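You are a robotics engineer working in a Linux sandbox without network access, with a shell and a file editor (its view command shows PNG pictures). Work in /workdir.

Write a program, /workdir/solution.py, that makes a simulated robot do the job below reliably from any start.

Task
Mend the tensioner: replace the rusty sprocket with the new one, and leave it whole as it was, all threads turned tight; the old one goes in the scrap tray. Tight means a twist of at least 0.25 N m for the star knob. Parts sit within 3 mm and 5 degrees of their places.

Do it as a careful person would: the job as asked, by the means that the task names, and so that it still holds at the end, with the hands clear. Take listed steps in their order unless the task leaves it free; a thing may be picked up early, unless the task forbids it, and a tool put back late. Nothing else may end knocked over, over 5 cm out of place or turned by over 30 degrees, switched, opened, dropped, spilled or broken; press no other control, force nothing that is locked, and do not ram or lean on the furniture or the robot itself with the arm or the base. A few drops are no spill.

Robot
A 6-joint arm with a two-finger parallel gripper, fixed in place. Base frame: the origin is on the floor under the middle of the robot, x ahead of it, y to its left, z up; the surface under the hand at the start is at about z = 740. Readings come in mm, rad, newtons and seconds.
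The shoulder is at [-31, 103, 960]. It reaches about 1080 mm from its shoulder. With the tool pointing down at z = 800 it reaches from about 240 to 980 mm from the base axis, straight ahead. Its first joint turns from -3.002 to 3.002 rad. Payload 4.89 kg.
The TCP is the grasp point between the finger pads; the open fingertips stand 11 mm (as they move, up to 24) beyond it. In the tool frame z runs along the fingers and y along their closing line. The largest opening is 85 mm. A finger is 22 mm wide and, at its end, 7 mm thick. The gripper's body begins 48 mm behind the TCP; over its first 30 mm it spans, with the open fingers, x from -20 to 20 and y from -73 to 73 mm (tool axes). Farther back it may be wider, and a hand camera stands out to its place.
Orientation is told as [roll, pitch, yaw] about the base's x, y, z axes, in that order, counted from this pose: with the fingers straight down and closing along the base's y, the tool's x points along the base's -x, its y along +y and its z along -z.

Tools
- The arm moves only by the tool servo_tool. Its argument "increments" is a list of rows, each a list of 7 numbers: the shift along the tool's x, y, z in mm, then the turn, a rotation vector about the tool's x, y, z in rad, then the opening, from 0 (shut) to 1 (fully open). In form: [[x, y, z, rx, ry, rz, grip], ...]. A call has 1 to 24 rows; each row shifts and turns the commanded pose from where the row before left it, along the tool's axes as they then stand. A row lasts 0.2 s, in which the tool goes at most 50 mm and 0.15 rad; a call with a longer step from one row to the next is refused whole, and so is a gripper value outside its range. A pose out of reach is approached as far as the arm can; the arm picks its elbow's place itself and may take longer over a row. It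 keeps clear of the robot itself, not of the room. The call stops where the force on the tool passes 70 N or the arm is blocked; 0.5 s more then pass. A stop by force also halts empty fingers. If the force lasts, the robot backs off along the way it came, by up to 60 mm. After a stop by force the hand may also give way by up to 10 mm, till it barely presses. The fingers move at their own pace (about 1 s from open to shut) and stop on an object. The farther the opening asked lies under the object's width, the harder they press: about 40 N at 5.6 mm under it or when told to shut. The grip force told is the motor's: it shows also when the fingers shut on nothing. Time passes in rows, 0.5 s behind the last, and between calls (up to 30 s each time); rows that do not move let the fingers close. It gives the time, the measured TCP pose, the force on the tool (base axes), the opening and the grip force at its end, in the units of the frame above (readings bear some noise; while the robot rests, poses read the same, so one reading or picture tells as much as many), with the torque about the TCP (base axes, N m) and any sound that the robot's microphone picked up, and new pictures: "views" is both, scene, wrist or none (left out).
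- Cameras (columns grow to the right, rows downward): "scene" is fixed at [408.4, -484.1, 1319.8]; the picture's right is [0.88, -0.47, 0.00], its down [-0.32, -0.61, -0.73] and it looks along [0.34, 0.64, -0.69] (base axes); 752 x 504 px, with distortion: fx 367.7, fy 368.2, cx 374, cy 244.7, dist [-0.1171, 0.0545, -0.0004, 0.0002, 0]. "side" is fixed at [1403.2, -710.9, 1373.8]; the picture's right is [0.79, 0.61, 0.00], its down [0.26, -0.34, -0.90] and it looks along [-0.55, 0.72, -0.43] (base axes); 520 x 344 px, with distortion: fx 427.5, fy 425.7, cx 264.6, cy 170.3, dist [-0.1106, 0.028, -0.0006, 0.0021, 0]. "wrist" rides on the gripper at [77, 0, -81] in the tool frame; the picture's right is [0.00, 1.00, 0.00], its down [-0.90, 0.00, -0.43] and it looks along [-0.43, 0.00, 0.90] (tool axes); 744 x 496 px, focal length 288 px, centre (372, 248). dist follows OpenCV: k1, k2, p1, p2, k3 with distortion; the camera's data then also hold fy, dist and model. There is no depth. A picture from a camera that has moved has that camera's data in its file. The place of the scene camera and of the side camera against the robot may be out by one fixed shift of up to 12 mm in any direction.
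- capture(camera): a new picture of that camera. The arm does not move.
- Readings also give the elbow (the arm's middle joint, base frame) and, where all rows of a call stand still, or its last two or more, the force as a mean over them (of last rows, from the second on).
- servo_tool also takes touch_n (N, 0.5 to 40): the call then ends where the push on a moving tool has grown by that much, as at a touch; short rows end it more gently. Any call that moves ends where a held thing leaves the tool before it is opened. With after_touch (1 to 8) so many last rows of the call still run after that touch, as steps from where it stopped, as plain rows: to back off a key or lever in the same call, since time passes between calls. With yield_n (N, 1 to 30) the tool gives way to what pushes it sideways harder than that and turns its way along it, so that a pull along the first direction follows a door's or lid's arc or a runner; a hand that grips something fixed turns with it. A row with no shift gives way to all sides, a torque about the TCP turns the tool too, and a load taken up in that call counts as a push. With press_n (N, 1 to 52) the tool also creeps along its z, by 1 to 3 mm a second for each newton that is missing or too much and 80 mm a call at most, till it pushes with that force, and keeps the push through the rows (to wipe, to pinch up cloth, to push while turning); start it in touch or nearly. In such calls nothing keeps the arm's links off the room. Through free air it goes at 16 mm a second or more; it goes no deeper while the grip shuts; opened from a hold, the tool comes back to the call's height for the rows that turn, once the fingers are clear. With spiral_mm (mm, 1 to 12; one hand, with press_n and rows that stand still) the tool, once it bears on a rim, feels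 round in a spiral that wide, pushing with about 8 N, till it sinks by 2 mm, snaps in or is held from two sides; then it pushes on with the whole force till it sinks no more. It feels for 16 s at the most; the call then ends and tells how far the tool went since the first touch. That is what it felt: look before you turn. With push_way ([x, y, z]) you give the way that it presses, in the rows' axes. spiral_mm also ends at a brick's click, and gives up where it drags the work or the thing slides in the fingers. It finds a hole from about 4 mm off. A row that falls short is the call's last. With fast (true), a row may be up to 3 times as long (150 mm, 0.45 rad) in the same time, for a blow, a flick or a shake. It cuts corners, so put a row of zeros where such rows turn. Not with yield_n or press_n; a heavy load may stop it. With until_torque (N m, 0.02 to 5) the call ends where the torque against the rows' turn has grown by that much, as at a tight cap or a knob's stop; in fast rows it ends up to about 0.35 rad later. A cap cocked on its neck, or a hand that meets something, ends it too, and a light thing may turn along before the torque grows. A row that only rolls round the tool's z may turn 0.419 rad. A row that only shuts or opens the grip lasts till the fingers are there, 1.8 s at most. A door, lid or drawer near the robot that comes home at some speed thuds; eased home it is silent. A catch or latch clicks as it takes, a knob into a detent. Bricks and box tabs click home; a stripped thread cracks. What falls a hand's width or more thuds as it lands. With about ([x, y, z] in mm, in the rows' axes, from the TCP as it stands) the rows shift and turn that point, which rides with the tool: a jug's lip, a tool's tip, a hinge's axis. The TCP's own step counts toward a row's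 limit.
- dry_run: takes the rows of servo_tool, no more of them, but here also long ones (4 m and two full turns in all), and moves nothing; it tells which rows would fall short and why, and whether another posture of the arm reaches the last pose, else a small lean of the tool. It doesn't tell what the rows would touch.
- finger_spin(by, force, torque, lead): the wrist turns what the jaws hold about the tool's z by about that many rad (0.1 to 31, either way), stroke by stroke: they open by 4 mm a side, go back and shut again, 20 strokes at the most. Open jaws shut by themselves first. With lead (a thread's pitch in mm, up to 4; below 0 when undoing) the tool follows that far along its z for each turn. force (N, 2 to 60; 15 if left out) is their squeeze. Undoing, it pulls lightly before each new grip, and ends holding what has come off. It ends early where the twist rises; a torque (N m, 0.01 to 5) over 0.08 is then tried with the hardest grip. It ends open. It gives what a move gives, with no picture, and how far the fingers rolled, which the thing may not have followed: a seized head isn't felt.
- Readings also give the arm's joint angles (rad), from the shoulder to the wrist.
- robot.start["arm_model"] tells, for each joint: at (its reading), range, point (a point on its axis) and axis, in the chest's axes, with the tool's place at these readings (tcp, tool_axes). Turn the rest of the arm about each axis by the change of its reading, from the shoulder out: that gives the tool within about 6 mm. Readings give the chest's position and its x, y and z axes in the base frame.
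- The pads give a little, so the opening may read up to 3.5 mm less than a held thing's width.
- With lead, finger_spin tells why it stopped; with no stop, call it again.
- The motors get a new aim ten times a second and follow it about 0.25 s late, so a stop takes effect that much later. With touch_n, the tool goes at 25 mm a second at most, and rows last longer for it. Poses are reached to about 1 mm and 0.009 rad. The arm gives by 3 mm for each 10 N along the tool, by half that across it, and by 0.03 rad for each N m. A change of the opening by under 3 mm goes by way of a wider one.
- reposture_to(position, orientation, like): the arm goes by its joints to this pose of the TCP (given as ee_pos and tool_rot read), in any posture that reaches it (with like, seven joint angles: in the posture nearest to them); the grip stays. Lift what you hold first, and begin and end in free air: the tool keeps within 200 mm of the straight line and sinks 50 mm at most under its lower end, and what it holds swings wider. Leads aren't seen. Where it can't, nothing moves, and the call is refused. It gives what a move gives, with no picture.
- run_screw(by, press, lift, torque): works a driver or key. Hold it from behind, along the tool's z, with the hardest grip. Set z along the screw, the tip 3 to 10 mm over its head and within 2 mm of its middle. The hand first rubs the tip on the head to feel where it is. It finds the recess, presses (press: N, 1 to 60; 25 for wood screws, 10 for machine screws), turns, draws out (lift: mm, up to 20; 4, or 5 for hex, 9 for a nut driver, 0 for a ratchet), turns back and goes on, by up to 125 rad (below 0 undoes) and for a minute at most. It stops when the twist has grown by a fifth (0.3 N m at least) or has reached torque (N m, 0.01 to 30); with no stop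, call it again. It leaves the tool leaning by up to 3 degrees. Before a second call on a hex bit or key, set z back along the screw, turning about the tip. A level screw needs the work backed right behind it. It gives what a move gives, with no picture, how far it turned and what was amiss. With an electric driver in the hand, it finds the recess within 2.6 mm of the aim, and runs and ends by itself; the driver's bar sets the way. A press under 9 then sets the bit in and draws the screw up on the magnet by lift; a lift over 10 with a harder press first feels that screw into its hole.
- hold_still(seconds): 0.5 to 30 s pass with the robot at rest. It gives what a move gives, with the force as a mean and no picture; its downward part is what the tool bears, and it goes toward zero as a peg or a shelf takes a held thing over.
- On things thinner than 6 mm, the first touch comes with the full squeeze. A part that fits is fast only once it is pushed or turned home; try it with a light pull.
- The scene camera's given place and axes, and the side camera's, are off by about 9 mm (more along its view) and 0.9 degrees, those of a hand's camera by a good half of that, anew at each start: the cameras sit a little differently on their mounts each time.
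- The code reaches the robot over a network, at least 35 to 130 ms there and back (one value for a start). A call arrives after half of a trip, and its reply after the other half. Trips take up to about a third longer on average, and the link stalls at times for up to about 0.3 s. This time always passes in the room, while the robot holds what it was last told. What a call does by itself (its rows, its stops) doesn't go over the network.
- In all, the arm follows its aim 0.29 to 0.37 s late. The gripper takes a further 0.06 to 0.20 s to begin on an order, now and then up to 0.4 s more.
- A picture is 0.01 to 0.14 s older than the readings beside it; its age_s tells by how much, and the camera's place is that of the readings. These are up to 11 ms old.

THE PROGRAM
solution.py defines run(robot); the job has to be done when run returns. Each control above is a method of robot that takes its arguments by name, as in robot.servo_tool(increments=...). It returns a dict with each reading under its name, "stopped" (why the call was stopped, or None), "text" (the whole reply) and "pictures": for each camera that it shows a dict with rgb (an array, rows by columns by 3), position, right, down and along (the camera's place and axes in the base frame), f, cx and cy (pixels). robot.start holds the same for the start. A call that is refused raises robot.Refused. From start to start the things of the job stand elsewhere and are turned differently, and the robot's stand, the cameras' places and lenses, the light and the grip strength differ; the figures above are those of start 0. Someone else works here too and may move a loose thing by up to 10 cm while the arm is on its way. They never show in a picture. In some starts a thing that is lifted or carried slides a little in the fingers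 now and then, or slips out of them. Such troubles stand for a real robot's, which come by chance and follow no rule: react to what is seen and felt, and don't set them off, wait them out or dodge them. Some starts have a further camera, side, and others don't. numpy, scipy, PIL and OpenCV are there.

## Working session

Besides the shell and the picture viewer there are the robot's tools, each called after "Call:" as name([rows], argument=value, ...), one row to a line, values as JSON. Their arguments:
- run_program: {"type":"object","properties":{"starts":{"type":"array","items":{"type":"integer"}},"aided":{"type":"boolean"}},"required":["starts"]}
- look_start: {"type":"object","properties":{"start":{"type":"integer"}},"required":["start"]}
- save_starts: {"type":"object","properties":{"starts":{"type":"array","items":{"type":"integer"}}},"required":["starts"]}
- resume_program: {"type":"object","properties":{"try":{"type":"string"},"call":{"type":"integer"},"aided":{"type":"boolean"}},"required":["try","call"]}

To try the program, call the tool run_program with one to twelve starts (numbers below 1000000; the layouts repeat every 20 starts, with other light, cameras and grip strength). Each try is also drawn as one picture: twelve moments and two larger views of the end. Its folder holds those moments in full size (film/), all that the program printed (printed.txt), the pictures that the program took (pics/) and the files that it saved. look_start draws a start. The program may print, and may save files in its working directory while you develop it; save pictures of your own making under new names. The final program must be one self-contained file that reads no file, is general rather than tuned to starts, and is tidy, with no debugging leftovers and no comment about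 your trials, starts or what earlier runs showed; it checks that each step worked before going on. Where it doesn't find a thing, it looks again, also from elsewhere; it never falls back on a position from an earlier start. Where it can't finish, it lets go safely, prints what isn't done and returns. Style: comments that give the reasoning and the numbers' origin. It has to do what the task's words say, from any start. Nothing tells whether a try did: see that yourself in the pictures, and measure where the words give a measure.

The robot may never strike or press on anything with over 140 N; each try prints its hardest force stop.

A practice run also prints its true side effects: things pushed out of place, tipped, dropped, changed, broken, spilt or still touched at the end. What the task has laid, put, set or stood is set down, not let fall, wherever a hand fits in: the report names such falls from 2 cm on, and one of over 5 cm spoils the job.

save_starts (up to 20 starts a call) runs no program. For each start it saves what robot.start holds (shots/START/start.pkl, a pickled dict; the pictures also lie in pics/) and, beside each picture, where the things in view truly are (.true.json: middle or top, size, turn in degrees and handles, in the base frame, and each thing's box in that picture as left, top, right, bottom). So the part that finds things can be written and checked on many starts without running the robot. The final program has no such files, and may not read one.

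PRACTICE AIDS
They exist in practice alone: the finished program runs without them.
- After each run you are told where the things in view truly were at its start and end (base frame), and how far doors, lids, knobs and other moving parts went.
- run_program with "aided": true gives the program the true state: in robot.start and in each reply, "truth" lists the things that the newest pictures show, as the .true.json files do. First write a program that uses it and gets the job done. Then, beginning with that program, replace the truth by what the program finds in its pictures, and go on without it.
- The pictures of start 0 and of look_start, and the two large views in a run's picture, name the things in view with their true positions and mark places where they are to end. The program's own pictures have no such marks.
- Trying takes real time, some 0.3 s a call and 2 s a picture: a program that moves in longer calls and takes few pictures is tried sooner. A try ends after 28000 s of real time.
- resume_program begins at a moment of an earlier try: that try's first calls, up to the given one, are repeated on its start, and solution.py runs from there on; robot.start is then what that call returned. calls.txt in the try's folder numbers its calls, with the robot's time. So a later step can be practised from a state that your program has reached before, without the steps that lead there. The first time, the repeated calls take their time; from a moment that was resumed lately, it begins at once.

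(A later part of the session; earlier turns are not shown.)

Call:
run_program(starts=[4,6,12,15,16,17,18,19,20,21,22,23], aided=true)

```text
start 4: the program ran to its end; ended at 711 s after 341 calls; force stops 0; side effects: none; picture: runs/015_start4/film.png
truly, at the start (base frame, mm): new sprocket middle [780.0, 135.0, 750.0], turned 89.0 degrees; chain guard middle [633.0, 173.0, 793.0], turned -45.0 degrees; star knob middle [651.0, 156.0, 814.0], turned -45.0 degrees; rusty sprocket middle [651.0, 155.0, 776.0], turned -45.0 degrees; scrap top [856.0, -7.0, 744.0], turned -45.0 degrees
truly, at the end (base frame, mm): new sprocket middle [651.0, 156.0, 776.0], turned 89.0 degrees; chain guard middle [633.0, 173.0, 793.0], turned -45.0 degrees; star knob middle [575.0, 83.0, 754.0], turned -15.0 degrees; rusty sprocket middle [856.0, -6.0, 754.0], turned -45.0 degrees; scrap top [856.0, -7.0, 744.0], turned -45.0 degrees; scrap tray middle [856.0, -7.0, 755.0], turned -45.0 degrees; leaflet middle [811.0, 354.0, 873.0], turned -49.0 degrees
Trouble: the star knob is not where it was seen.
Trouble: the star knob is not where it was seen.
Trouble: the star knob is not where it was seen.
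Trouble: the star knob is not where it was seen.
Trouble: the star knob is not where it was seen.
Not done: screw the star knob on; tighten the star knob; check the result.

start 6: the program ran to its end; ended at 800 s after 359 calls; force stops 0; side effects: none; picture: runs/015_start6/film.png
truly, at the start (base frame, mm): new sprocket middle [612.0, -282.0, 750.0], turned -31.0 degrees; chain guard middle [520.0, -275.0, 793.0], turned -90.0 degrees; star knob middle [520.0, -300.0, 814.0], turned -90.0 degrees; rusty sprocket middle [520.0, -300.0, 776.0], turned -90.0 degrees; scrap top [550.0, -560.0, 744.0], turned -90.0 degrees
truly, at the end (base frame, mm): new sprocket middle [520.0, -300.0, 776.0], turned -31.0 degrees; chain guard middle [520.0, -275.0, 793.0], turned -90.0 degrees; star knob middle [419.0, -303.0, 754.0], turned -120.0 degrees; rusty sprocket middle [553.0, -560.0, 754.0], turned -90.0 degrees; scrap top [550.0, -560.0, 744.0], turned -90.0 degrees; scrap tray middle [550.0, -560.0, 755.0], turned -90.0 degrees; leaflet middle [784.0, -365.0, 873.0], turned -89.0 degrees
Trouble: the star knob is not where it was seen.
Trouble: the star knob is not where it was seen.
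Trouble: the star knob is not where it was seen.
Trouble: the star knob is not where it was seen.
Trouble: the star knob is not where it was seen.
Not done: screw the star knob on; tighten the star knob; check the result.

start 12: the program ran to its end; ended at 752 s after 349 calls; force stops 0; side effects: none; picture: runs/015_start12/film.png
truly, at the start (base frame, mm): new sprocket middle [732.0, 116.0, 750.0], turned -15.0 degrees; chain guard middle [597.0, 138.0, 793.0], turned -45.0 degrees; star knob middle [615.0, 120.0, 814.0], turned -45.0 degrees; rusty sprocket middle [615.0, 120.0, 776.0], turned -45.0 degrees; scrap top [820.0, -42.0, 744.0], turned -45.0 degrees
truly, at the end (base frame, mm): new sprocket middle [616.0, 120.0, 776.0], turned -15.0 degrees; chain guard middle [598.0, 138.0, 793.0], turned -45.0 degrees; star knob middle [539.0, 49.0, 754.0], turned -15.0 degrees; rusty sprocket middle [821.0, -43.0, 754.0], turned -45.0 degrees; scrap top [820.0, -42.0, 744.0], turned -45.0 degrees; scrap tray middle [820.0, -42.0, 755.0], turned -45.0 degrees; leaflet middle [772.0, 359.0, 873.0], turned -45.0 degrees
Trouble: the star knob is not where it was seen.
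Trouble: the star knob is not where it was seen.
Trouble: the star knob is not where it was seen.
Trouble: the star knob is not where it was seen.
Trouble: the star knob is not where it was seen.
Not done: screw the star knob on; tighten the star knob; check the result.

start 15: the program ran to its end; ended at 803 s after 377 calls; force stops 0; side effects: none; picture: runs/015_start15/film.png
truly, at the start (base frame, mm): new sprocket middle [561.0, -42.0, 750.0], turned -176.0 degrees; chain guard middle [668.0, 138.0, 793.0], turned -45.0 degrees; star knob middle [686.0, 120.0, 814.0], turned -45.0 degrees; rusty sprocket middle [686.0, 120.0, 776.0], turned -45.0 degrees; scrap top [786.0, -2.0, 744.0], turned 10.0 degrees
truly, at the end (base frame, mm): new sprocket middle [685.0, 120.0, 776.0], turned -177.0 degrees; chain guard middle [668.0, 138.0, 793.0], turned -45.0 degrees; star knob middle [610.0, 48.0, 754.0], turned -76.0 degrees; rusty sprocket middle [785.0, -3.0, 754.0], turned -45.0 degrees; scrap top [786.0, -2.0, 744.0], turned 10.0 degrees; scrap tray middle [786.0, -2.0, 755.0], turned 10.0 degrees; leaflet middle [868.0, 325.0, 873.0], turned -40.0 degrees
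Trouble: the star knob is not where it was seen.
Trouble: the star knob is not where it was seen.
Trouble: the star knob is not where it was seen.
Trouble: the star knob is not where it was seen.
Trouble: the star knob is not where it was seen.
Not done: screw the star knob on; tighten the star knob; check the result.

start 16: the program ran to its end; ended at 712 s after 348 calls; force stops 0; side effects: none; picture: runs/015_start16/film.png
truly, at the start (base frame, mm): new sprocket middle [689.0, 7.0, 750.0], turned -59.0 degrees; chain guard middle [597.0, 138.0, 793.0], turned -45.0 degrees; star knob middle [615.0, 120.0, 814.0], turned -45.0 degrees; rusty sprocket middle [615.0, 120.0, 776.0], turned -45.0 degrees; scrap top [820.0, -42.0, 744.0], turned -45.0 degrees; scrap tray middle [820.0, -42.0, 755.0], turned -45.0 degrees; leaflet middle [824.0, 307.0, 873.0], turned -36.0 degrees
truly, at the end (base frame, mm): new sprocket middle [616.0, 120.0, 776.0], turned -59.0 degrees; chain guard middle [597.0, 138.0, 793.0], turned -45.0 degrees; star knob middle [537.0, 47.0, 754.0], turned 146.0 degrees; rusty sprocket middle [821.0, -44.0, 754.0], turned -45.0 degrees; scrap top [820.0, -42.0, 744.0], turned -45.0 degrees; scrap tray middle [820.0, -42.0, 755.0], turned -45.0 degrees; leaflet middle [824.0, 307.0, 873.0], turned -36.0 degrees
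Trouble: the star knob is not where it was seen.
Trouble: the star knob is not where it was seen.
Trouble: the star knob is not where it was seen.
Trouble: the star knob is not where it was seen.
Trouble: the star knob is not where it was seen.
Not done: screw the star knob on; tighten the star knob; check the result.

start 17: the program ran to its end; ended at 799 s after 351 calls; force stops 0; side effects: none; picture: runs/015_start17/film.png
truly, at the start (base frame, mm): new sprocket middle [510.0, -373.0, 750.0], turned -113.0 degrees; chain guard middle [670.0, -325.0, 793.0], turned -90.0 degrees; star knob middle [670.0, -350.0, 814.0], turned -90.0 degrees; rusty sprocket middle [670.0, -351.0, 776.0], turned -90.0 degrees; scrap top [595.0, -540.0, 744.0], turned -130.0 degrees
truly, at the end (base frame, mm): new sprocket middle [669.0, -351.0, 776.0], turned -113.0 degrees; chain guard middle [670.0, -325.0, 793.0], turned -90.0 degrees; star knob middle [568.0, -291.0, 754.0], turned -119.0 degrees; rusty sprocket middle [595.0, -541.0, 754.0], turned -90.0 degrees; scrap top [595.0, -540.0, 744.0], turned -130.0 degrees; scrap tray middle [595.0, -540.0, 755.0], turned -130.0 degrees; leaflet middle [981.0, -406.0, 873.0], turned -89.0 degrees
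Trouble: the star knob is not where it was seen.
Trouble: the star knob is not where it was seen.
Trouble: the star knob is not where it was seen.
Trouble: the star knob is not where it was seen.
Trouble: the star knob is not where it was seen.
Not done: screw the star knob on; tighten the star knob; check the result.

start 18: the program ran to its end; ended at 841 s after 366 calls; force stops 0; side effects: none; picture: runs/015_start18/film.png
truly, at the start (base frame, mm): new sprocket middle [616.0, 31.0, 750.0], turned 164.0 degrees; chain guard middle [633.0, 173.0, 793.0], turned -45.0 degrees; star knob middle [651.0, 156.0, 814.0], turned -45.0 degrees; rusty sprocket middle [651.0, 155.0, 776.0], turned -45.0 degrees; scrap top [856.0, -7.0, 744.0], turned -45.0 degrees
truly, at the end (base frame, mm): new sprocket middle [650.0, 156.0, 776.0], turned 164.0 degrees; chain guard middle [633.0, 173.0, 793.0], turned -45.0 degrees; star knob middle [718.0, 69.0, 754.0], turned 106.0 degrees; rusty sprocket middle [856.0, -7.0, 754.0], turned -45.0 degrees; scrap top [856.0, -7.0, 744.0], turned -45.0 degrees; scrap tray middle [856.0, -7.0, 755.0], turned -45.0 degrees; leaflet middle [787.0, 395.0, 873.0], turned -46.0 degrees
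Trouble: the star knob is not where it was seen.
Trouble: the star knob is not where it was seen.
Trouble: the star knob is not where it was seen.
Trouble: the star knob is not where it was seen.
Trouble: the star knob is not where it was seen.
Not done: screw the star knob on; tighten the star knob; check the result.

start 19: the program ran to its end; ended at 737 s after 348 calls; force stops 0; side effects: none; picture: runs/015_start19/film.png
truly, at the start (base frame, mm): new sprocket middle [648.0, 157.0, 750.0], turned -109.0 degrees; chain guard middle [562.0, 244.0, 793.0], turned -45.0 degrees; star knob middle [580.0, 226.0, 814.0], turned -45.0 degrees; rusty sprocket middle [580.0, 226.0, 776.0], turned -45.0 degrees; scrap top [785.0, 64.0, 744.0], turned -45.0 degrees; scrap tray middle [785.0, 64.0, 755.0], turned -45.0 degrees
truly, at the end (base frame, mm): new sprocket middle [579.0, 226.0, 776.0], turned -109.0 degrees; chain guard middle [562.0, 244.0, 793.0], turned -45.0 degrees; star knob middle [504.0, 155.0, 754.0], turned -74.0 degrees; rusty sprocket middle [785.0, 62.0, 754.0], turned -45.0 degrees; scrap top [785.0, 64.0, 744.0], turned -45.0 degrees; scrap tray middle [785.0, 64.0, 755.0], turned -45.0 degrees; leaflet middle [821.0, 389.0, 873.0], turned -47.0 degrees
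Trouble: the star knob is not where it was seen.
Trouble: the star knob is not where it was seen.
Trouble: the star knob is not where it was seen.
Trouble: the star knob is not where it was seen.
Trouble: the star knob is not where it was seen.
Not done: screw the star knob on; tighten the star knob; check the result.

start 20: the program ran to its end; ended at 847 s after 418 calls; force stops 0; side effects: none; picture: runs/015_start20/film.png
truly, at the start (base frame, mm): new sprocket middle [813.0, 111.0, 750.0], turned 40.0 degrees; chain guard middle [704.0, 173.0, 793.0], turned -45.0 degrees; star knob middle [721.0, 156.0, 814.0], turned -45.0 degrees; rusty sprocket middle [722.0, 155.0, 776.0], turned -45.0 degrees; scrap top [926.0, -7.0, 744.0], turned -45.0 degrees
truly, at the end (base frame, mm): new sprocket middle [721.0, 156.0, 776.0], turned 38.0 degrees; chain guard middle [704.0, 174.0, 793.0], turned -45.0 degrees; star knob middle [645.0, 84.0, 754.0], turned -75.0 degrees; rusty sprocket middle [925.0, -8.0, 754.0], turned -45.0 degrees; scrap top [926.0, -7.0, 744.0], turned -45.0 degrees; scrap tray middle [926.0, -7.0, 755.0], turned -45.0 degrees; leaflet middle [863.0, 461.0, 873.0], turned -25.0 degrees
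Trouble: the new sprocket has left the fingers.
Trouble: the new sprocket is not on its seat.
Trouble: the star knob is not where it was seen.
Trouble: the star knob is not where it was seen.
Trouble: the star knob is not where it was seen.
Trouble: the star knob is not where it was seen.
Trouble: the star knob is not where it was seen.
Not done: screw the star knob on; tighten the star knob; check the result.

start 21: the program ran to its end; ended at 744 s after 356 calls; force stops 0; side effects: none; picture: runs/015_start21/film.png
truly, at the start (base frame, mm): new sprocket middle [703.0, -89.0, 750.0], turned -21.0 degrees; chain guard middle [597.0, 138.0, 793.0], turned -45.0 degrees; star knob middle [615.0, 120.0, 814.0], turned -45.0 degrees; rusty sprocket middle [615.0, 120.0, 776.0], turned -45.0 degrees; scrap top [783.0, 33.0, 744.0], turned 150.0 degrees
truly, at the end (base frame, mm): new sprocket middle [615.0, 120.0, 776.0], turned -21.0 degrees; chain guard middle [598.0, 138.0, 793.0], turned -45.0 degrees; star knob middle [540.0, 48.0, 754.0], turned -15.0 degrees; rusty sprocket middle [784.0, 33.0, 754.0], turned -45.0 degrees; scrap top [783.0, 33.0, 744.0], turned 150.0 degrees; scrap tray middle [783.0, 33.0, 755.0], turned 150.0 degrees; leaflet middle [854.0, 318.0, 873.0], turned -34.0 degrees
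Trouble: the star knob is not where it was seen.
Trouble: the star knob is not where it was seen.
Trouble: the star knob is not where it was seen.
Trouble: the star knob is not where it was seen.
Trouble: the star knob is not where it was seen.
Not done: screw the star knob on; tighten the star knob; check the result.

start 22: the program ran to its end; ended at 737 s after 359 calls; force stops 0; side effects: none; picture: runs/015_start22/film.png
truly, at the start (base frame, mm): new sprocket middle [806.0, 184.0, 750.0], turned -29.0 degrees; chain guard middle [668.0, 209.0, 793.0], turned -45.0 degrees; star knob middle [686.0, 191.0, 814.0], turned -45.0 degrees; rusty sprocket middle [686.0, 191.0, 776.0], turned -45.0 degrees; scrap top [728.0, 38.0, 744.0], turned 30.0 degrees
truly, at the end (base frame, mm): new sprocket middle [686.0, 191.0, 776.0], turned -29.0 degrees; chain guard middle [668.0, 209.0, 793.0], turned -45.0 degrees; star knob middle [602.0, 128.0, 754.0], turned 166.0 degrees; rusty sprocket middle [728.0, 39.0, 754.0], turned -45.0 degrees; scrap top [728.0, 38.0, 744.0], turned 30.0 degrees; scrap tray middle [728.0, 38.0, 755.0], turned 30.0 degrees; leaflet middle [986.0, 370.0, 873.0], turned -53.0 degrees
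Trouble: the star knob is not where it was seen.
Trouble: the star knob is not where it was seen.
Trouble: the star knob is not where it was seen.
Trouble: the star knob is not where it was seen.
Trouble: the star knob is not where it was seen.
Not done: screw the star knob on; tighten the star knob; check the result.

start 23: the program ran to its end; ended at 796 s after 364 calls; force stops 0; side effects: none; picture: runs/015_start23/film.png
truly, at the start (base frame, mm): new sprocket middle [387.0, 562.0, 750.0], turned 120.0 degrees; chain guard middle [275.0, 570.0, 793.0], turned 0.0 degrees; star knob middle [300.0, 570.0, 814.0], turned 0.0 degrees; rusty sprocket middle [300.0, 570.0, 776.0], turned 0.0 degrees; scrap top [509.0, 575.0, 744.0], turned -174.0 degrees; scrap tray middle [509.0, 575.0, 755.0], turned -174.0 degrees
truly, at the end (base frame, mm): new sprocket middle [300.0, 570.0, 776.0], turned 180.0 degrees; chain guard middle [275.0, 570.0, 793.0], turned 0.0 degrees; star knob middle [304.0, 468.0, 754.0], turned -30.0 degrees; rusty sprocket middle [509.0, 576.0, 754.0], turned 0.0 degrees; scrap top [509.0, 575.0, 744.0], turned -174.0 degrees; scrap tray middle [509.0, 575.0, 755.0], turned -174.0 degrees; leaflet middle [290.0, 776.0, 873.0], turned 0.0 degrees
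Trouble: the star knob is not where it was seen.
Trouble: the star knob is not where it was seen.
Trouble: the star knob is not where it was seen.
Trouble: the star knob is not where it was seen.
Trouble: the star knob is not where it was seen.
Not done: screw the star knob on; tighten the star knob; check the result.
```

```bash
cd /workdir && ls && ls dev && ls runs | tail -30 && wc -l dev/p1.py dev/p2.py dev/p3.py dev/tail.py && cat dev/build.sh
```

```text
dev
pics
runs
shots
solution.py
start0
v
base.py
build.sh
core.py
e1.py
e2.py
e3.py
e4.py
e5.py
e6.py
e7.py
e8.py
e9.py
ev.py
lib.py
mont.py
mount0.pkl
p1.py
p2.py
p3.py
p3_v1.py
t1.py
t2.py
t3.py
t4.py
t5.py
tail.py
vis0.py
010_start2
010_start3
010_start4
011_start3
012_start4
013_start4
014_start10
014_start11
014_start12
014_start13
014_start14
014_start3
014_start4
014_start5
014_start6
014_start7
014_start8
014_start9
015_start12
015_start15
015_start16
015_start17
015_start18
015_start19
015_start20
015_start21
015_start22
015_start23
015_start4
015_start6
  303 dev/p1.py
  258 dev/p2.py
  547 dev/p3.py
   51 dev/tail.py
 1159 total
#!/bin/bash
cd /workdir
cat dev/p1.py dev/p2.py dev/p3.py > dev/core.py
if [ "$1" = final ]; then cp dev/core.py solution.py; else cat dev/core.py dev/tail.py > solution.py; fi
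python3 -c "import ast;ast.parse(open('solution.py').read())"
```

```bash
cd /workdir && cat dev/p1.py
```

```text
from contextlib import suppress
from dataclasses import dataclass
from functools import partial

import cv2
import numpy as np
from scipy.ndimage import gaussian_filter1d
from scipy.optimize import least_squares
from scipy.spatial.transform import Rotation

UP = np.array([0.0, 0.0, 1.0])
FINGERS_DOWN = np.diag([-1.0, 1.0, -1.0])  # the tool's axes at roll = pitch = yaw = 0
FULL_OPENING = 85.0


# ---------------------------------------------------------------- poses (4 x 4 matrices)

def turn(vector):
    return Rotation.from_rotvec(vector).as_matrix()


def pose(place, axes=np.eye(3)):
    matrix = np.eye(4)
    matrix[:3, :3], matrix[:3, 3] = axes, place
    return matrix


def upright(xy, z, yaw=0.0):
    return pose([xy[0], xy[1], z], turn(yaw * UP))


def nudged(matrix, change):
    """The pose shifted by change[:3] and turned by change[3:], both in its own axes."""
    return matrix @ pose(change[:3], turn(change[3:]))


def apply(matrix, points):
    return np.asarray(points, float) @ matrix[:3, :3].T + matrix[:3, 3]


def inverse(matrix):
    return np.linalg.inv(matrix)


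def yaw_of(matrix):
    return np.arctan2(matrix[1, 0], matrix[0, 0])


def heading(angle):
    return np.array([np.cos(angle), np.sin(angle)])


def wrap(angle, period=2 * np.pi):
    return (angle + period / 2) % period - period / 2


def distance(a, b):
    """Distance on the floor plan."""
    return float(np.hypot(a[0] - b[0], a[1] - b[1]))


def tool_pose(reply):
    axes = Rotation.from_euler("xyz", reply["tool_rot"]).as_matrix() @ FINGERS_DOWN
    return pose(reply["ee_pos"], axes)


def camera_pose(picture):
    axes = np.array([picture["right"], picture["down"], picture["along"]], float).T
    return pose(picture["position"], Rotation.from_matrix(axes).as_matrix())


def tip_reach(opening):
    """How far the fingertips stand beyond the TCP.

    They swing on a 57 mm link, which gives the stated 11 mm when open and 24 mm when shut.
    """
    return np.sqrt(56.85 ** 2 - (opening / 2 - 5.44) ** 2) - 32.1


# ---------------------------------------------------------------- pictures

class View:
    """One picture as a pinhole camera, with colours scaled so that the grey bench reads 1."""

    def __init__(self, picture, mount, tool=np.eye(4), opening=None):
        rgb, self.f = picture["rgb"], picture["f"]
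        self.centre = np.array([picture["cx"], picture["cy"]])
        if picture.get("dist") is not None:
            given, ideal = (np.array([[self.f, 0, self.centre[0]], [0, fy, self.centre[1]], [0, 0, 1]])
                            for fy in (picture.get("fy", self.f), self.f))
            rgb = cv2.undistort(rgb, given, np.array(picture["dist"], float), None, ideal)
        rgb = rgb.astype(np.float32)
        self.mount, self.tool, self.opening = mount, tool, opening
        self.size = np.array(rgb.shape[1::-1])
        sample = rgb[::4, ::4].reshape(-1, 3)
        grey = sample[np.ptp(sample, axis=1) < 0.3 * sample.max(axis=1)]
        grey = grey[grey.sum(axis=1) >= 0.6 * np.percentile(grey.sum(axis=1), 90)]
        self.rgb = rgb / np.median(grey, axis=0)
        r, g, b = cv2.split(self.rgb)
        self.channels = {"light": (r + g + b) / 3, "dark": 1 - np.maximum(np.maximum(r, g), b),
                         "yellow": np.minimum(r, g) - b, "red": r - np.maximum(g, b)}
        self.hand = self.hand_mask()

    @property
    def camera(self):
        return self.tool @ self.mount

    def project(self, points, mount=None):
        local = apply(inverse(self.camera if mount is None else self.tool @ mount), points)
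        return local[..., :2] / np.maximum(local[..., 2:], 1.0) * self.f + self.centre

    def on_plane(self, pixels, z):
        """Where the rays through these pixels meet the level z (far away if they never do)."""
        rays = np.c_[(np.reshape(pixels, (-1, 2)) - self.centre) / self.f, np.ones(np.size(pixels) // 2)]
        rays, eye = rays @ self.camera[:3, :3].T, self.camera[:3, 3]
        return eye + rays * ((z - eye[2]) / np.minimum(rays[:, 2], -1e-3))[:, None]

    def hand_mask(self):
        """The pixels that the gripper covers: its pads, finger links and palm as padded boxes."""
        mask = np.zeros(self.size[::-1], np.uint8)
        if self.opening is None:
            return mask
        half, tip = self.opening / 2, tip_reach(self.opening)
        # Each piece joins two rectangles, given as (z, half width in x, inner y, outer y).
        pieces = [((tip + 1.5, 12.5, half - 1, half + 9), (tip - 36, 14, half - 1, half + 20)),
                  ((tip - 37, 19, half - 1, half + 24), (-62, 19, min(half, 12) - 3, 72)),
                  ((-52, 21, 0, 42), (-64, 38, 0, 42))]
        for side in (-1, 1):
            for piece in pieces:
                corners = [(sx * x, side * y, z) for z, x, *ys in piece for y in ys for sx in (-1, 1)]
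                pixels = np.clip(self.project(apply(self.tool, corners)), -3000, 3000)
                cv2.fillConvexPoly(mask, cv2.convexHull(pixels.astype(np.int32)), 1)
        return mask

    def inside(self, pixels):
        return np.all((pixels > 3) & (pixels < self.size - 4), axis=-1)

    def clear(self, pixels):
        """Which of these pixels lie in the picture and off the gripper."""
        index = np.clip(np.round(pixels), 0, self.size - 1).astype(int)
        return self.inside(pixels) & (self.hand[index[..., 1], index[..., 0]] == 0)

    def sample(self, channel, pixels):
        image = self.rgb if channel == "rgb" else self.channels[channel]
        grid = (pixels[None] if pixels.ndim == 2 else pixels).astype(np.float32)
        values = cv2.remap(image, grid[..., 0], grid[..., 1], cv2.INTER_LINEAR, borderMode=cv2.BORDER_REPLICATE)
        return values[0] if pixels.ndim == 2 else values

    def plan(self, channel, centre, z, half, step):
        """The level z seen from straight above: values, which of them are valid, and their places."""
        ticks = np.arange(-half, half + step / 2, step)
        x, y = np.meshgrid(centre[0] + ticks, centre[1] + ticks)
        points = np.dstack([x, y, np.full_like(x, z)])
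        pixels = self.project(points)
        return self.sample(channel, pixels), self.clear(pixels), points[..., :2]

    def patches(self, colour):
        """Outlines (pixels) of the yellow or red patches."""
        hue = cv2.cvtColor(self.rgb, cv2.COLOR_RGB2HSV)[..., 0]
        right_hue = np.abs(wrap(hue - {"yellow": 52, "red": 0}[colour], 360)) < 14
        strong = self.channels[colour] > np.maximum(0.12, 0.35 * self.rgb.max(axis=2))
        mask = cv2.morphologyEx((right_hue & strong).astype(np.uint8), cv2.MORPH_CLOSE, np.ones((3, 3)))
        contours, _ = cv2.findContours(mask, cv2.RETR_EXTERNAL, cv2.CHAIN_APPROX_NONE)
        return [c[:, 0].astype(float) for c in contours if cv2.contourArea(c) > 30]

    def edges_near(self, channel, sign, pixels, normals, reach):
        """The steepest step within reach along each normal, and its slope (bench brightness a pixel).

        sign is -1 if the channel falls along the normal, 1 if it rises, 0 if it may do either.
        """
        ticks = np.arange(-reach - 1.5, reach + 1.51, 0.25)
        profile = self.sample(channel, pixels[:, None] + ticks[None, :, None] * normals[:, None])
        slope = 4 * gaussian_filter1d(profile, 2.5, axis=1, order=1, mode="nearest")
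        slope = slope * sign if sign else np.abs(slope)
        peak = np.zeros_like(slope)
        peak[:, 1:-1] = np.where((slope[:, 1:-1] >= slope[:, 2:]) & (slope[:, 1:-1] > slope[:, :-2]),
                                 slope[:, 1:-1], 0)
        best = np.argmax((peak * np.exp(-0.5 * (ticks / reach) ** 2))[:, 2:-2], axis=1) + 2
        rows = np.arange(len(best))
        before, at, after = (slope[rows, best + k] for k in (-1, 0, 1))
        fine = np.clip(0.5 * (before - after) / np.minimum(before - 2 * at + after, -1e-9), -1, 1)
        return pixels + normals * (ticks[best] + 0.25 * fine)[:, None], peak[rows, best]


# ---------------------------------------------------------------- shapes and their fit to pictures

def circle(radius, z, count=60):
    angles = np.linspace(0, 2 * np.pi, count, endpoint=False)
    return np.c_[radius * np.cos(angles), radius * np.sin(angles), np.full(count, z)]


class Rim:
    """A round edge on a part's upper side; sign tells how the channel changes outward across it."""

    def __init__(self, radius, z, sign, least, channel="light"):
        self.radius, self.z, self.sign, self.least, self.channel = radius, z, sign, least, channel
        self.points = circle(radius, z)

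    def visible(self, view, at):
        pixels = view.project(apply(at, self.points))
        along = np.roll(pixels, -1, axis=0) - np.roll(pixels, 1, axis=0)
        normals = np.c_[along[:, 1], -along[:, 0]] / (np.linalg.norm(along, axis=1)[:, None] + 1e-9)
        return self.points, normals * np.sign(np.sum(normals * (pixels - pixels.mean(axis=0))))


class Outline:
    """The silhouette of a one-coloured solid, lofted through closed sections of equal point count."""

    sign = -1

    def __init__(self, sections, channel, least):
        self.sections, self.channel, self.least = np.array(sections), channel, least
        self.points = self.sections.reshape(-1, 3)

    def visible(self, view, at):
        fine = 4  # the solid is drawn at four times the picture's resolution
        pixels = np.clip(view.project(apply(at, self.sections)), -100, view.size + 100)
        pixels = (pixels - np.floor(pixels.min(axis=(0, 1))) + 4) * fine
        corners = np.round(pixels * 16).astype(np.int32)
        drawn = np.zeros((pixels.max(axis=(0, 1))[::-1] + 4 * fine).astype(int), np.uint8)
        walls = [quad for a, b in zip(corners, corners[1:])
                 for quad in np.stack([a, np.roll(a, 1, axis=0), np.roll(b, 1, axis=0), b], axis=1)]
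        for face in [*corners, *walls]:
            cv2.fillPoly(drawn, [face], 1, shift=4)
        depth = cv2.distanceTransform(drawn, cv2.DIST_L2, 3)
        soft = cv2.GaussianBlur(drawn.astype(np.float32), (0, 0), fine)
        x, y = np.round(pixels.reshape(-1, 2)).astype(int).T
        outward = np.c_[soft[y, x - 1] - soft[y, x + 1], soft[y - 1, x] - soft[y + 1, x]]
        steep = np.linalg.norm(outward, axis=1)
        keep = (depth[y, x] < 1.5) & (steep > 0.12)
        return self.points[keep], outward[keep] / steep[keep, None]


def match(shape, at, view, reach):
    """For each edge of a shape: its points in sight, their normals, the steps found, which are real."""
    matches = []
    for edge in shape:
        points, normals = edge.visible(view, at)
        placed = apply(at, points)
        pixels = view.project(placed)
        seen = view.clear(pixels)
        if view.opening is not None and edge.channel != "dark":
            # The camera sits between the fingers' planes, so they hide nothing that is between them.
            local = apply(inverse(view.tool), placed)
            seen |= view.inside(pixels) & (np.abs(local[:, 1]) < view.opening / 2 + 0.5) & (local[:, 0] > -75)
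        if seen.any():
            found, slope = view.edges_near(edge.channel, edge.sign, pixels[seen], normals[seen], reach)
            matches.append((points[seen], normals[seen], found, slope > edge.least))
    return matches


def support(shape, at, view):
    """The share of the shape's edge points in sight that have a real step within a pixel."""
    hits = [real & (np.linalg.norm(view.project(apply(at, points)) - found, axis=1) < 1.0)
            for points, _, found, real in match(shape, at, view, 1.5)]
    return float(np.sum([h.sum() for h in hits]) / max(sum(map(len, hits)), 50))


def fit(items, views, reaches, mount_play=None):
    """Moves each (shape, pose, play) of items till its edges lie on those of the views.

    play holds the likely size of the pose's six errors (mm, rad), 0 for those that are known.
    With mount_play the hand camera's mount is fitted too, and put into the views.
    """
    plays = np.array([play for _, _, play in items] + [mount_play or [0] * 6], float)
    loose, mount = plays > 0, views[0].mount

    def unpack(x):
        changes = np.zeros_like(plays)
        changes[loose] = x * plays[loose]
        return [nudged(item[1], c) for item, c in zip(items, changes)], nudged(mount, changes[-1])

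    def misfit(x, pairs):
        poses, new_mount = unpack(x)
        gaps = [np.sum((view.project(apply(poses[k], points), new_mount) - found) * normals, axis=1)
                for view, k, points, normals, found in pairs]
        return np.concatenate(gaps + [0.3 * x])  # an edge is good to about 0.3 pixels

    x = np.zeros(loose.sum())
    poses = unpack(x)[0]
    for reach in reaches:
        pairs = [(view, k, points[real], normals[real], found[real])
                 for view in views for k, item in enumerate(items)
                 for points, normals, found, real in match(item[0], poses[k], view, reach)]
        x = least_squares(misfit, x, args=(pairs,), loss="cauchy", f_scale=max(reach / 5, 0.4), max_nfev=25).x
        poses, new_mount = unpack(x)
        for view in views:
            view.mount = new_mount
    return poses


class Carried:
    """An edge of a part, given in a frame of the hand's choosing."""

    def __init__(self, edge, offset):
        self.edge, self.offset = edge, offset
        self.channel, self.sign, self.least = edge.channel, edge.sign, edge.least

    def visible(self, view, at):
        points, normals = self.edge.visible(view, at @ self.offset)
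        return apply(self.offset, points), normals
```

```bash
cd /workdir && cat dev/p2.py
```

```text
# ---------------------------------------------------------------- the parts
# Sizes are measured off the parts, in mm. A part's origin is under its middle; heights of the
# tensioner are above the bench, and its own frame has x from the guard's pin toward the axle.

STUD_TOP = 75.5      # the axle ends in an M10 stud
PITCH = 1.5          # of M10
THREAD = 8.5         # how far over its seat the knob stands when its thread begins to take
GUARD_HOLES = (25.0, -45.0)  # along the guard: for the axle, for the pin
TRAY_HALF, TRAY_RIM, TRAY_FLOOR = 65.0, 30.0, 4.0


def guard_shape(length=119.3, width=54.0, height=14.6, sheet=2.6):
    """A U channel along x with its open side down."""
    half = ([(y, height - sheet) for y in np.linspace(0, width / 2 - sheet, 9)[1:]]
            + [(width / 2 - sheet, 0.5)] + [(width / 2, z) for z in np.linspace(0.5, height - 0.7, 5)]
            + [(y, height) for y in np.linspace(width / 2 - 0.7, 0, 9)[:-1]])
    profile = half + [(-y, z) for y, z in reversed(half)]
    return [Outline([[(x, y, z) for y, z in profile] for x in np.linspace(-length / 2, length / 2, 31)],
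                    "yellow", 0.05)]


def knob_shape():
    """A six-lobed head, a lobe along x, on a round boss."""
    lobes = 17.5 + 2.0 * np.cos(6 * np.linspace(0, 2 * np.pi, 96, endpoint=False))
    head = [circle(lobes, z, 96) for z in (24.6, 19.4, 14.2)]
    return [Outline(head + [circle(9.5, z, 96) for z in (14.2, 0.0)], "dark", 0.03)]


def tray_shape():
    """A square with rounded corners."""
    around = circle(1.0, 0.0, 80)
    radius = TRAY_HALF / np.sum(np.abs(around) ** 12, axis=1) ** (1 / 12)
    return [Outline([circle(radius, z, 80) for z in (0.0, TRAY_RIM)], "red", 0.04)]


@dataclass(eq=False)
class Part:
    name: str
    shape: list
    half: tuple     # half its length and width
    height: float
    width: float    # between the pads, where it is gripped
    tips: float     # the fingertips' height over its foot when it is gripped
    seat: float     # its foot's height when it is mounted
    period: float   # the turn after which it grips the same; 0 for round parts


# A sprocket shows as the black seal of its bearing, between two metal races.
SEAL = [Rim(8.8, 20.0, -1, 0.05), Rim(13.5, 20.0, 1, 0.015)]
KNOB = Part("star knob", knob_shape(), (20, 20), 27.5, 39.0, 11.0, 60.7, np.pi / 3)
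GUARD = Part("chain guard", guard_shape(), (60, 27), 14.6, 54.0, 3.0, 46.1, np.pi)
# The collar mirrors what is over it, so it may be lighter or darker than what is around it.
# Its rims show at the foot of their chamfers.
BUSH = [Rim(6.25, 11.3, 0, 0.02), Rim(11.0, 11.3, 0, 0.02)]
COLLAR = Part("spacer collar", BUSH, (11, 11), 12.0, 22.0, 2.5, 46.0, 0)
OLD = Part("rusty sprocket", SEAL, (29, 29), 20.0, 33.5, 9.5, 26.0, 0)
NEW = Part("new sprocket", SEAL, (29, 29), 20.0, 33.5, 9.5, 26.0, 0)
TRAY = Part("scrap tray", tray_shape(), (TRAY_HALF, TRAY_HALF), TRAY_RIM, 0, 0, 0, np.pi / 2)


# ---------------------------------------------------------------- finding parts in a picture

def peaks(score, places, count, gap):
    """The places of the highest local maxima, best first; gap is in cells."""
    top = (score >= cv2.dilate(score, np.ones((gap, gap)))) & (score > 0)
    return places[top][np.argsort(-score[top])[:count]]


def ring_guesses(part, view, centre, z, half):
    """Places where the picture's gradients run radially all round each of the part's rims."""
    light, valid, places = view.plan("light", centre, z + part.height, half, 0.8)
    light = cv2.GaussianBlur(light, (0, 0), 0.8)
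    gx, gy = (cv2.Scharr(light, cv2.CV_32F, *axis) / 32 for axis in ((1, 0), (0, 1)))
    size = np.hypot(gx, gy) + 0.02  # so that faint steps count less and strong ones no more
    gx, gy = gx / size * valid, gy / size * valid
    x, y = np.meshgrid(*[np.arange(-20, 21) * 0.8] * 2)
    angle, score = np.arctan2(y, x), np.inf
    for rim in part.shape:
        ring = np.exp(-0.5 * ((np.hypot(x, y) - rim.radius) / 0.6) ** 2)
        # Where the step may go either way, the doubled angle makes both ways count alike.
        fields, order = ((gx * rim.sign, gy * rim.sign), 1) if rim.sign else ((gx * gx - gy * gy, 2 * gx * gy), 2)
        votes = sum(cv2.filter2D(field.astype(np.float32), -1, ring * wave(order * angle) / ring.sum())
                    for field, wave in zip(fields, (np.cos, np.sin)))
        score = np.minimum(score, votes)
    return [upright(xy, z) for xy in peaks(score - 0.1, places, 4, 9)]


def knob_guesses(view, centre, z, half):
    """Places of black patches of the head's size, each with the head's turn."""
    dark, valid, places = view.plan("dark", centre, z + 21, half, 1.0)
    black = ((dark > 0.6) & valid).astype(np.float32)
    radius = np.hypot(*np.meshgrid(*[np.arange(-32, 33)] * 2))
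    disc, ring = radius < 17, (radius > 25) & (radius < 32)
    score = cv2.filter2D(black, -1, disc / disc.sum() - ring / ring.sum())
    guesses = []
    for xy in peaks(score - 0.3, places, 3, 21):
        turns = [upright(xy, z, yaw) for yaw in np.arange(6) * KNOB.period / 6]
        lobes = [view.sample("dark", view.project(apply(at, circle(18.0, 22.0, 6)))).mean() for at in turns]
        guesses.append(turns[int(np.argmax(lobes))])
    return guesses


def box_guesses(part, view, z):
    """Poses of the yellow or red patches, those whose size is nearest to the part's first."""
    guesses = []
    for patch in view.patches(part.shape[0].channel):
        points = view.on_plane(patch, z + 0.7 * part.height)[:, :2]
        middle, size, angle = cv2.minAreaRect(points.astype(np.float32))
        if size[0] < size[1]:
            size, angle = size[::-1], angle + 90
        misfit = np.abs(np.log(np.maximum(size, 1) / (2 * np.array(part.half) + 5))).sum()
        if misfit < 1.2:
            guesses.append((misfit, upright(middle, z, np.radians(angle))))
    return [at for _, at in sorted(guesses, key=lambda guess: guess[0])]


def facing_axle(view, guard):
    """The guard's pose with x toward its axle hole, told by where its top is not yellow."""
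    both = [guard, nudged(guard, np.pi * np.r_[0, 0, 0, UP])]
    spots = np.concatenate([circle(2.0, GUARD.height, 8) + [x, 0, 0] for x in GUARD_HOLES])
    return min(both, key=lambda at: view.sample("yellow", view.project(apply(at, spots))).mean())


def is_rusty(view, sprocket):
    r, g, b = np.median(view.sample("rgb", view.project(apply(sprocket, circle(20.5, 7.0)))), axis=0)
    return r > 1.35 * g and r > 1.5 * b


def refine(part, view, at, play=4.0, reaches=(5, 3, 2, 2)):
    """The pose of an upright part at a known height, and how well the picture bears it out."""
    at, = fit([(part.shape, at, [play, play, 0, 0, 0, 0.2 if part.period else 0])], [view], reaches)
    share = support(part.shape, at, view)
    if part in (OLD, NEW) and is_rusty(view, at) != (part is OLD):
        share = 0.0
    return at, share


def detect(part, view, centre, z, half):
    """All poses within half of centre at which the part stands upright on the level z, best first."""
    if part in (GUARD, TRAY):
        guesses = [at for at in box_guesses(part, view, z) if distance(at[:3, 3], centre) < 1.5 * half]
        fits = [refine(part, view, at, 10.0, (14, 9, 5, 3, 2)) for at in guesses[:3]]
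    else:
        guesses = knob_guesses(view, centre, z, half) if part is KNOB else ring_guesses(part, view, centre, z, half)
        fits = [refine(part, view, at, 2.0, (3, 2, 2)) for at in guesses]
    least = 0.3 if part is TRAY else 0.6
    poses = [at for at, share in sorted(fits, key=lambda f: -f[1]) if share > least]
    return [facing_axle(view, at) for at in poses] if part is GUARD else poses


# ---------------------------------------------------------------- the arm

class Trouble(Exception):
    """A step has not worked, but may be tried again."""


class Arm:
    """Moves to absolute poses. Rows count from the commanded pose, so that pose is tracked here."""

    def __init__(self, robot):
        self.robot, self.reading = robot, robot.start
        self.aim = self.state
        self.opening = self.reading["gripper_width"]
        self.mount = inverse(self.tool) @ camera_pose(self.picture())

    @property
    def tool(self):
        return tool_pose(self.reading)

    @property
    def state(self):
        """The measured x, y, z, roll, pitch and yaw."""
        state = np.r_[self.reading["ee_pos"], self.reading["tool_rot"]]
        state[5] = self.unwound(state[5])
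        return state

    def unwound(self, yaw):
        """The yaw counted on from the first joint's, so that no turn runs into the wrist's stop."""
        first = self.reading["joint angles"][0]
        return first + wrap(yaw - first)

    def holds(self, part):
        return self.reading["grip_force"] > 5 and abs(self.reading["gripper_width"] - part.width) < 4.5

    def picture(self, camera="wrist"):
        return self.robot.capture(camera=camera)["pictures"][camera]

    def look(self):
        return View(self.picture(), self.mount, self.tool, self.reading["gripper_width"])

    def send(self, rows, **options):
        grip = float(np.clip(self.opening / FULL_OPENING, 0, 1))
        self.reading = self.robot.servo_tool(increments=[[*map(float, row), grip] for row in rows], **options)
        # A row that falls short ends the call too, but only the reply's text says so.
        return self.reading["stopped"] or ("out of reach" if "out of reach" in self.reading["text"] else None)

    def move(self, xy=None, z=None, yaw=None, pitch=0.0, opening=None, step=40.0, touch=None):
        """Goes straight to a pose, in rows of step mm; returns why it stopped short, or None."""
        goal = self.aim.copy()
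        goal[:2] = goal[:2] if xy is None else xy[:2]
        goal[2] = goal[2] if z is None else z
        goal[3:] = 0.0, pitch, goal[5] if yaw is None else self.unwound(yaw)
        self.opening = self.opening if opening is None else opening
        way = goal - self.aim
        count = int(np.ceil(max(np.linalg.norm(way[:3]) / step, np.abs(way[3:]).sum() / 0.14, 1)))
        states = self.aim + np.outer(np.linspace(0, 1, count + 1), way)
        poses = [tool_pose({"ee_pos": s[:3], "tool_rot": s[3:]}) for s in states]
        steps = [inverse(a) @ b for a, b in zip(poses, poses[1:])]
        rows = [np.r_[s[:3, 3], Rotation.from_matrix(s[:3, :3]).as_rotvec()] for s in steps]
        rows.append(np.zeros(6))  # lets the arm come to rest
        for first in range(0, len(rows), 24):
            stopped = self.send(rows[first:first + 24], **({"touch_n": touch} if touch else {}))
            if stopped:
                # The commanded pose stays on the line, about as far along as the tool got.
                scale = np.r_[1, 1, 1, 300, 300, 300] ** 2
                share = np.sum((self.state - self.aim) * way * scale) / max(np.sum(way * way * scale), 1e-9)
                self.aim = self.aim + share * way
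                if np.linalg.norm((self.state - self.aim)[:3]) > 3:
                    self.aim = self.state
                return stopped
        self.aim = goal
        return None

    def go(self, *args, **options):
        """A move through free air."""
        stopped = self.move(*args, **options)
        if stopped:
            raise Trouble(f"a move ended early ({stopped})")

    def settle(self, xy, z, yaw=None, pitch=0.0, within=0.3):
        """Poses are reached to 1 mm but read to 0.1 mm, so the error is fed back a few times."""
        yaw = self.aim[5] if yaw is None else yaw
        for _ in range(7):
            self.go(xy, z, yaw, pitch, step=15)
            error = self.state - self.aim
            tilted = np.abs(error[3:]) > 0.006
            if np.hypot(*error[:2]) < within and np.abs(error[3:]).max() < 0.012:
                return
            self.aim = self.aim + error * np.r_[0.6, 0.6, 0.3, 0.5 * tilted]

    def lower(self, z, touch=5.0):
        """Goes down gently till something is touched, at most to z; tells whether something was."""
        return self.move(z=z, step=3, touch=touch) is not None

    def fingers(self, opening):
        self.opening = opening
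        return self.send([np.zeros(6)] * 3)

    def spin(self, **options):
        self.reading = self.robot.finger_spin(**options)
        self.aim = self.state
        self.opening = 0.0 if self.reading["grip_force"] > 5 else self.reading["gripper_width"]
        return self.reading["stopped"]

    def feel_in(self):
        """Lets a part that bears on a rim feel round for its hole."""
        self.send([np.zeros(6)] * 5, press_n=10, spiral_mm=4)
        self.aim = self.state
```

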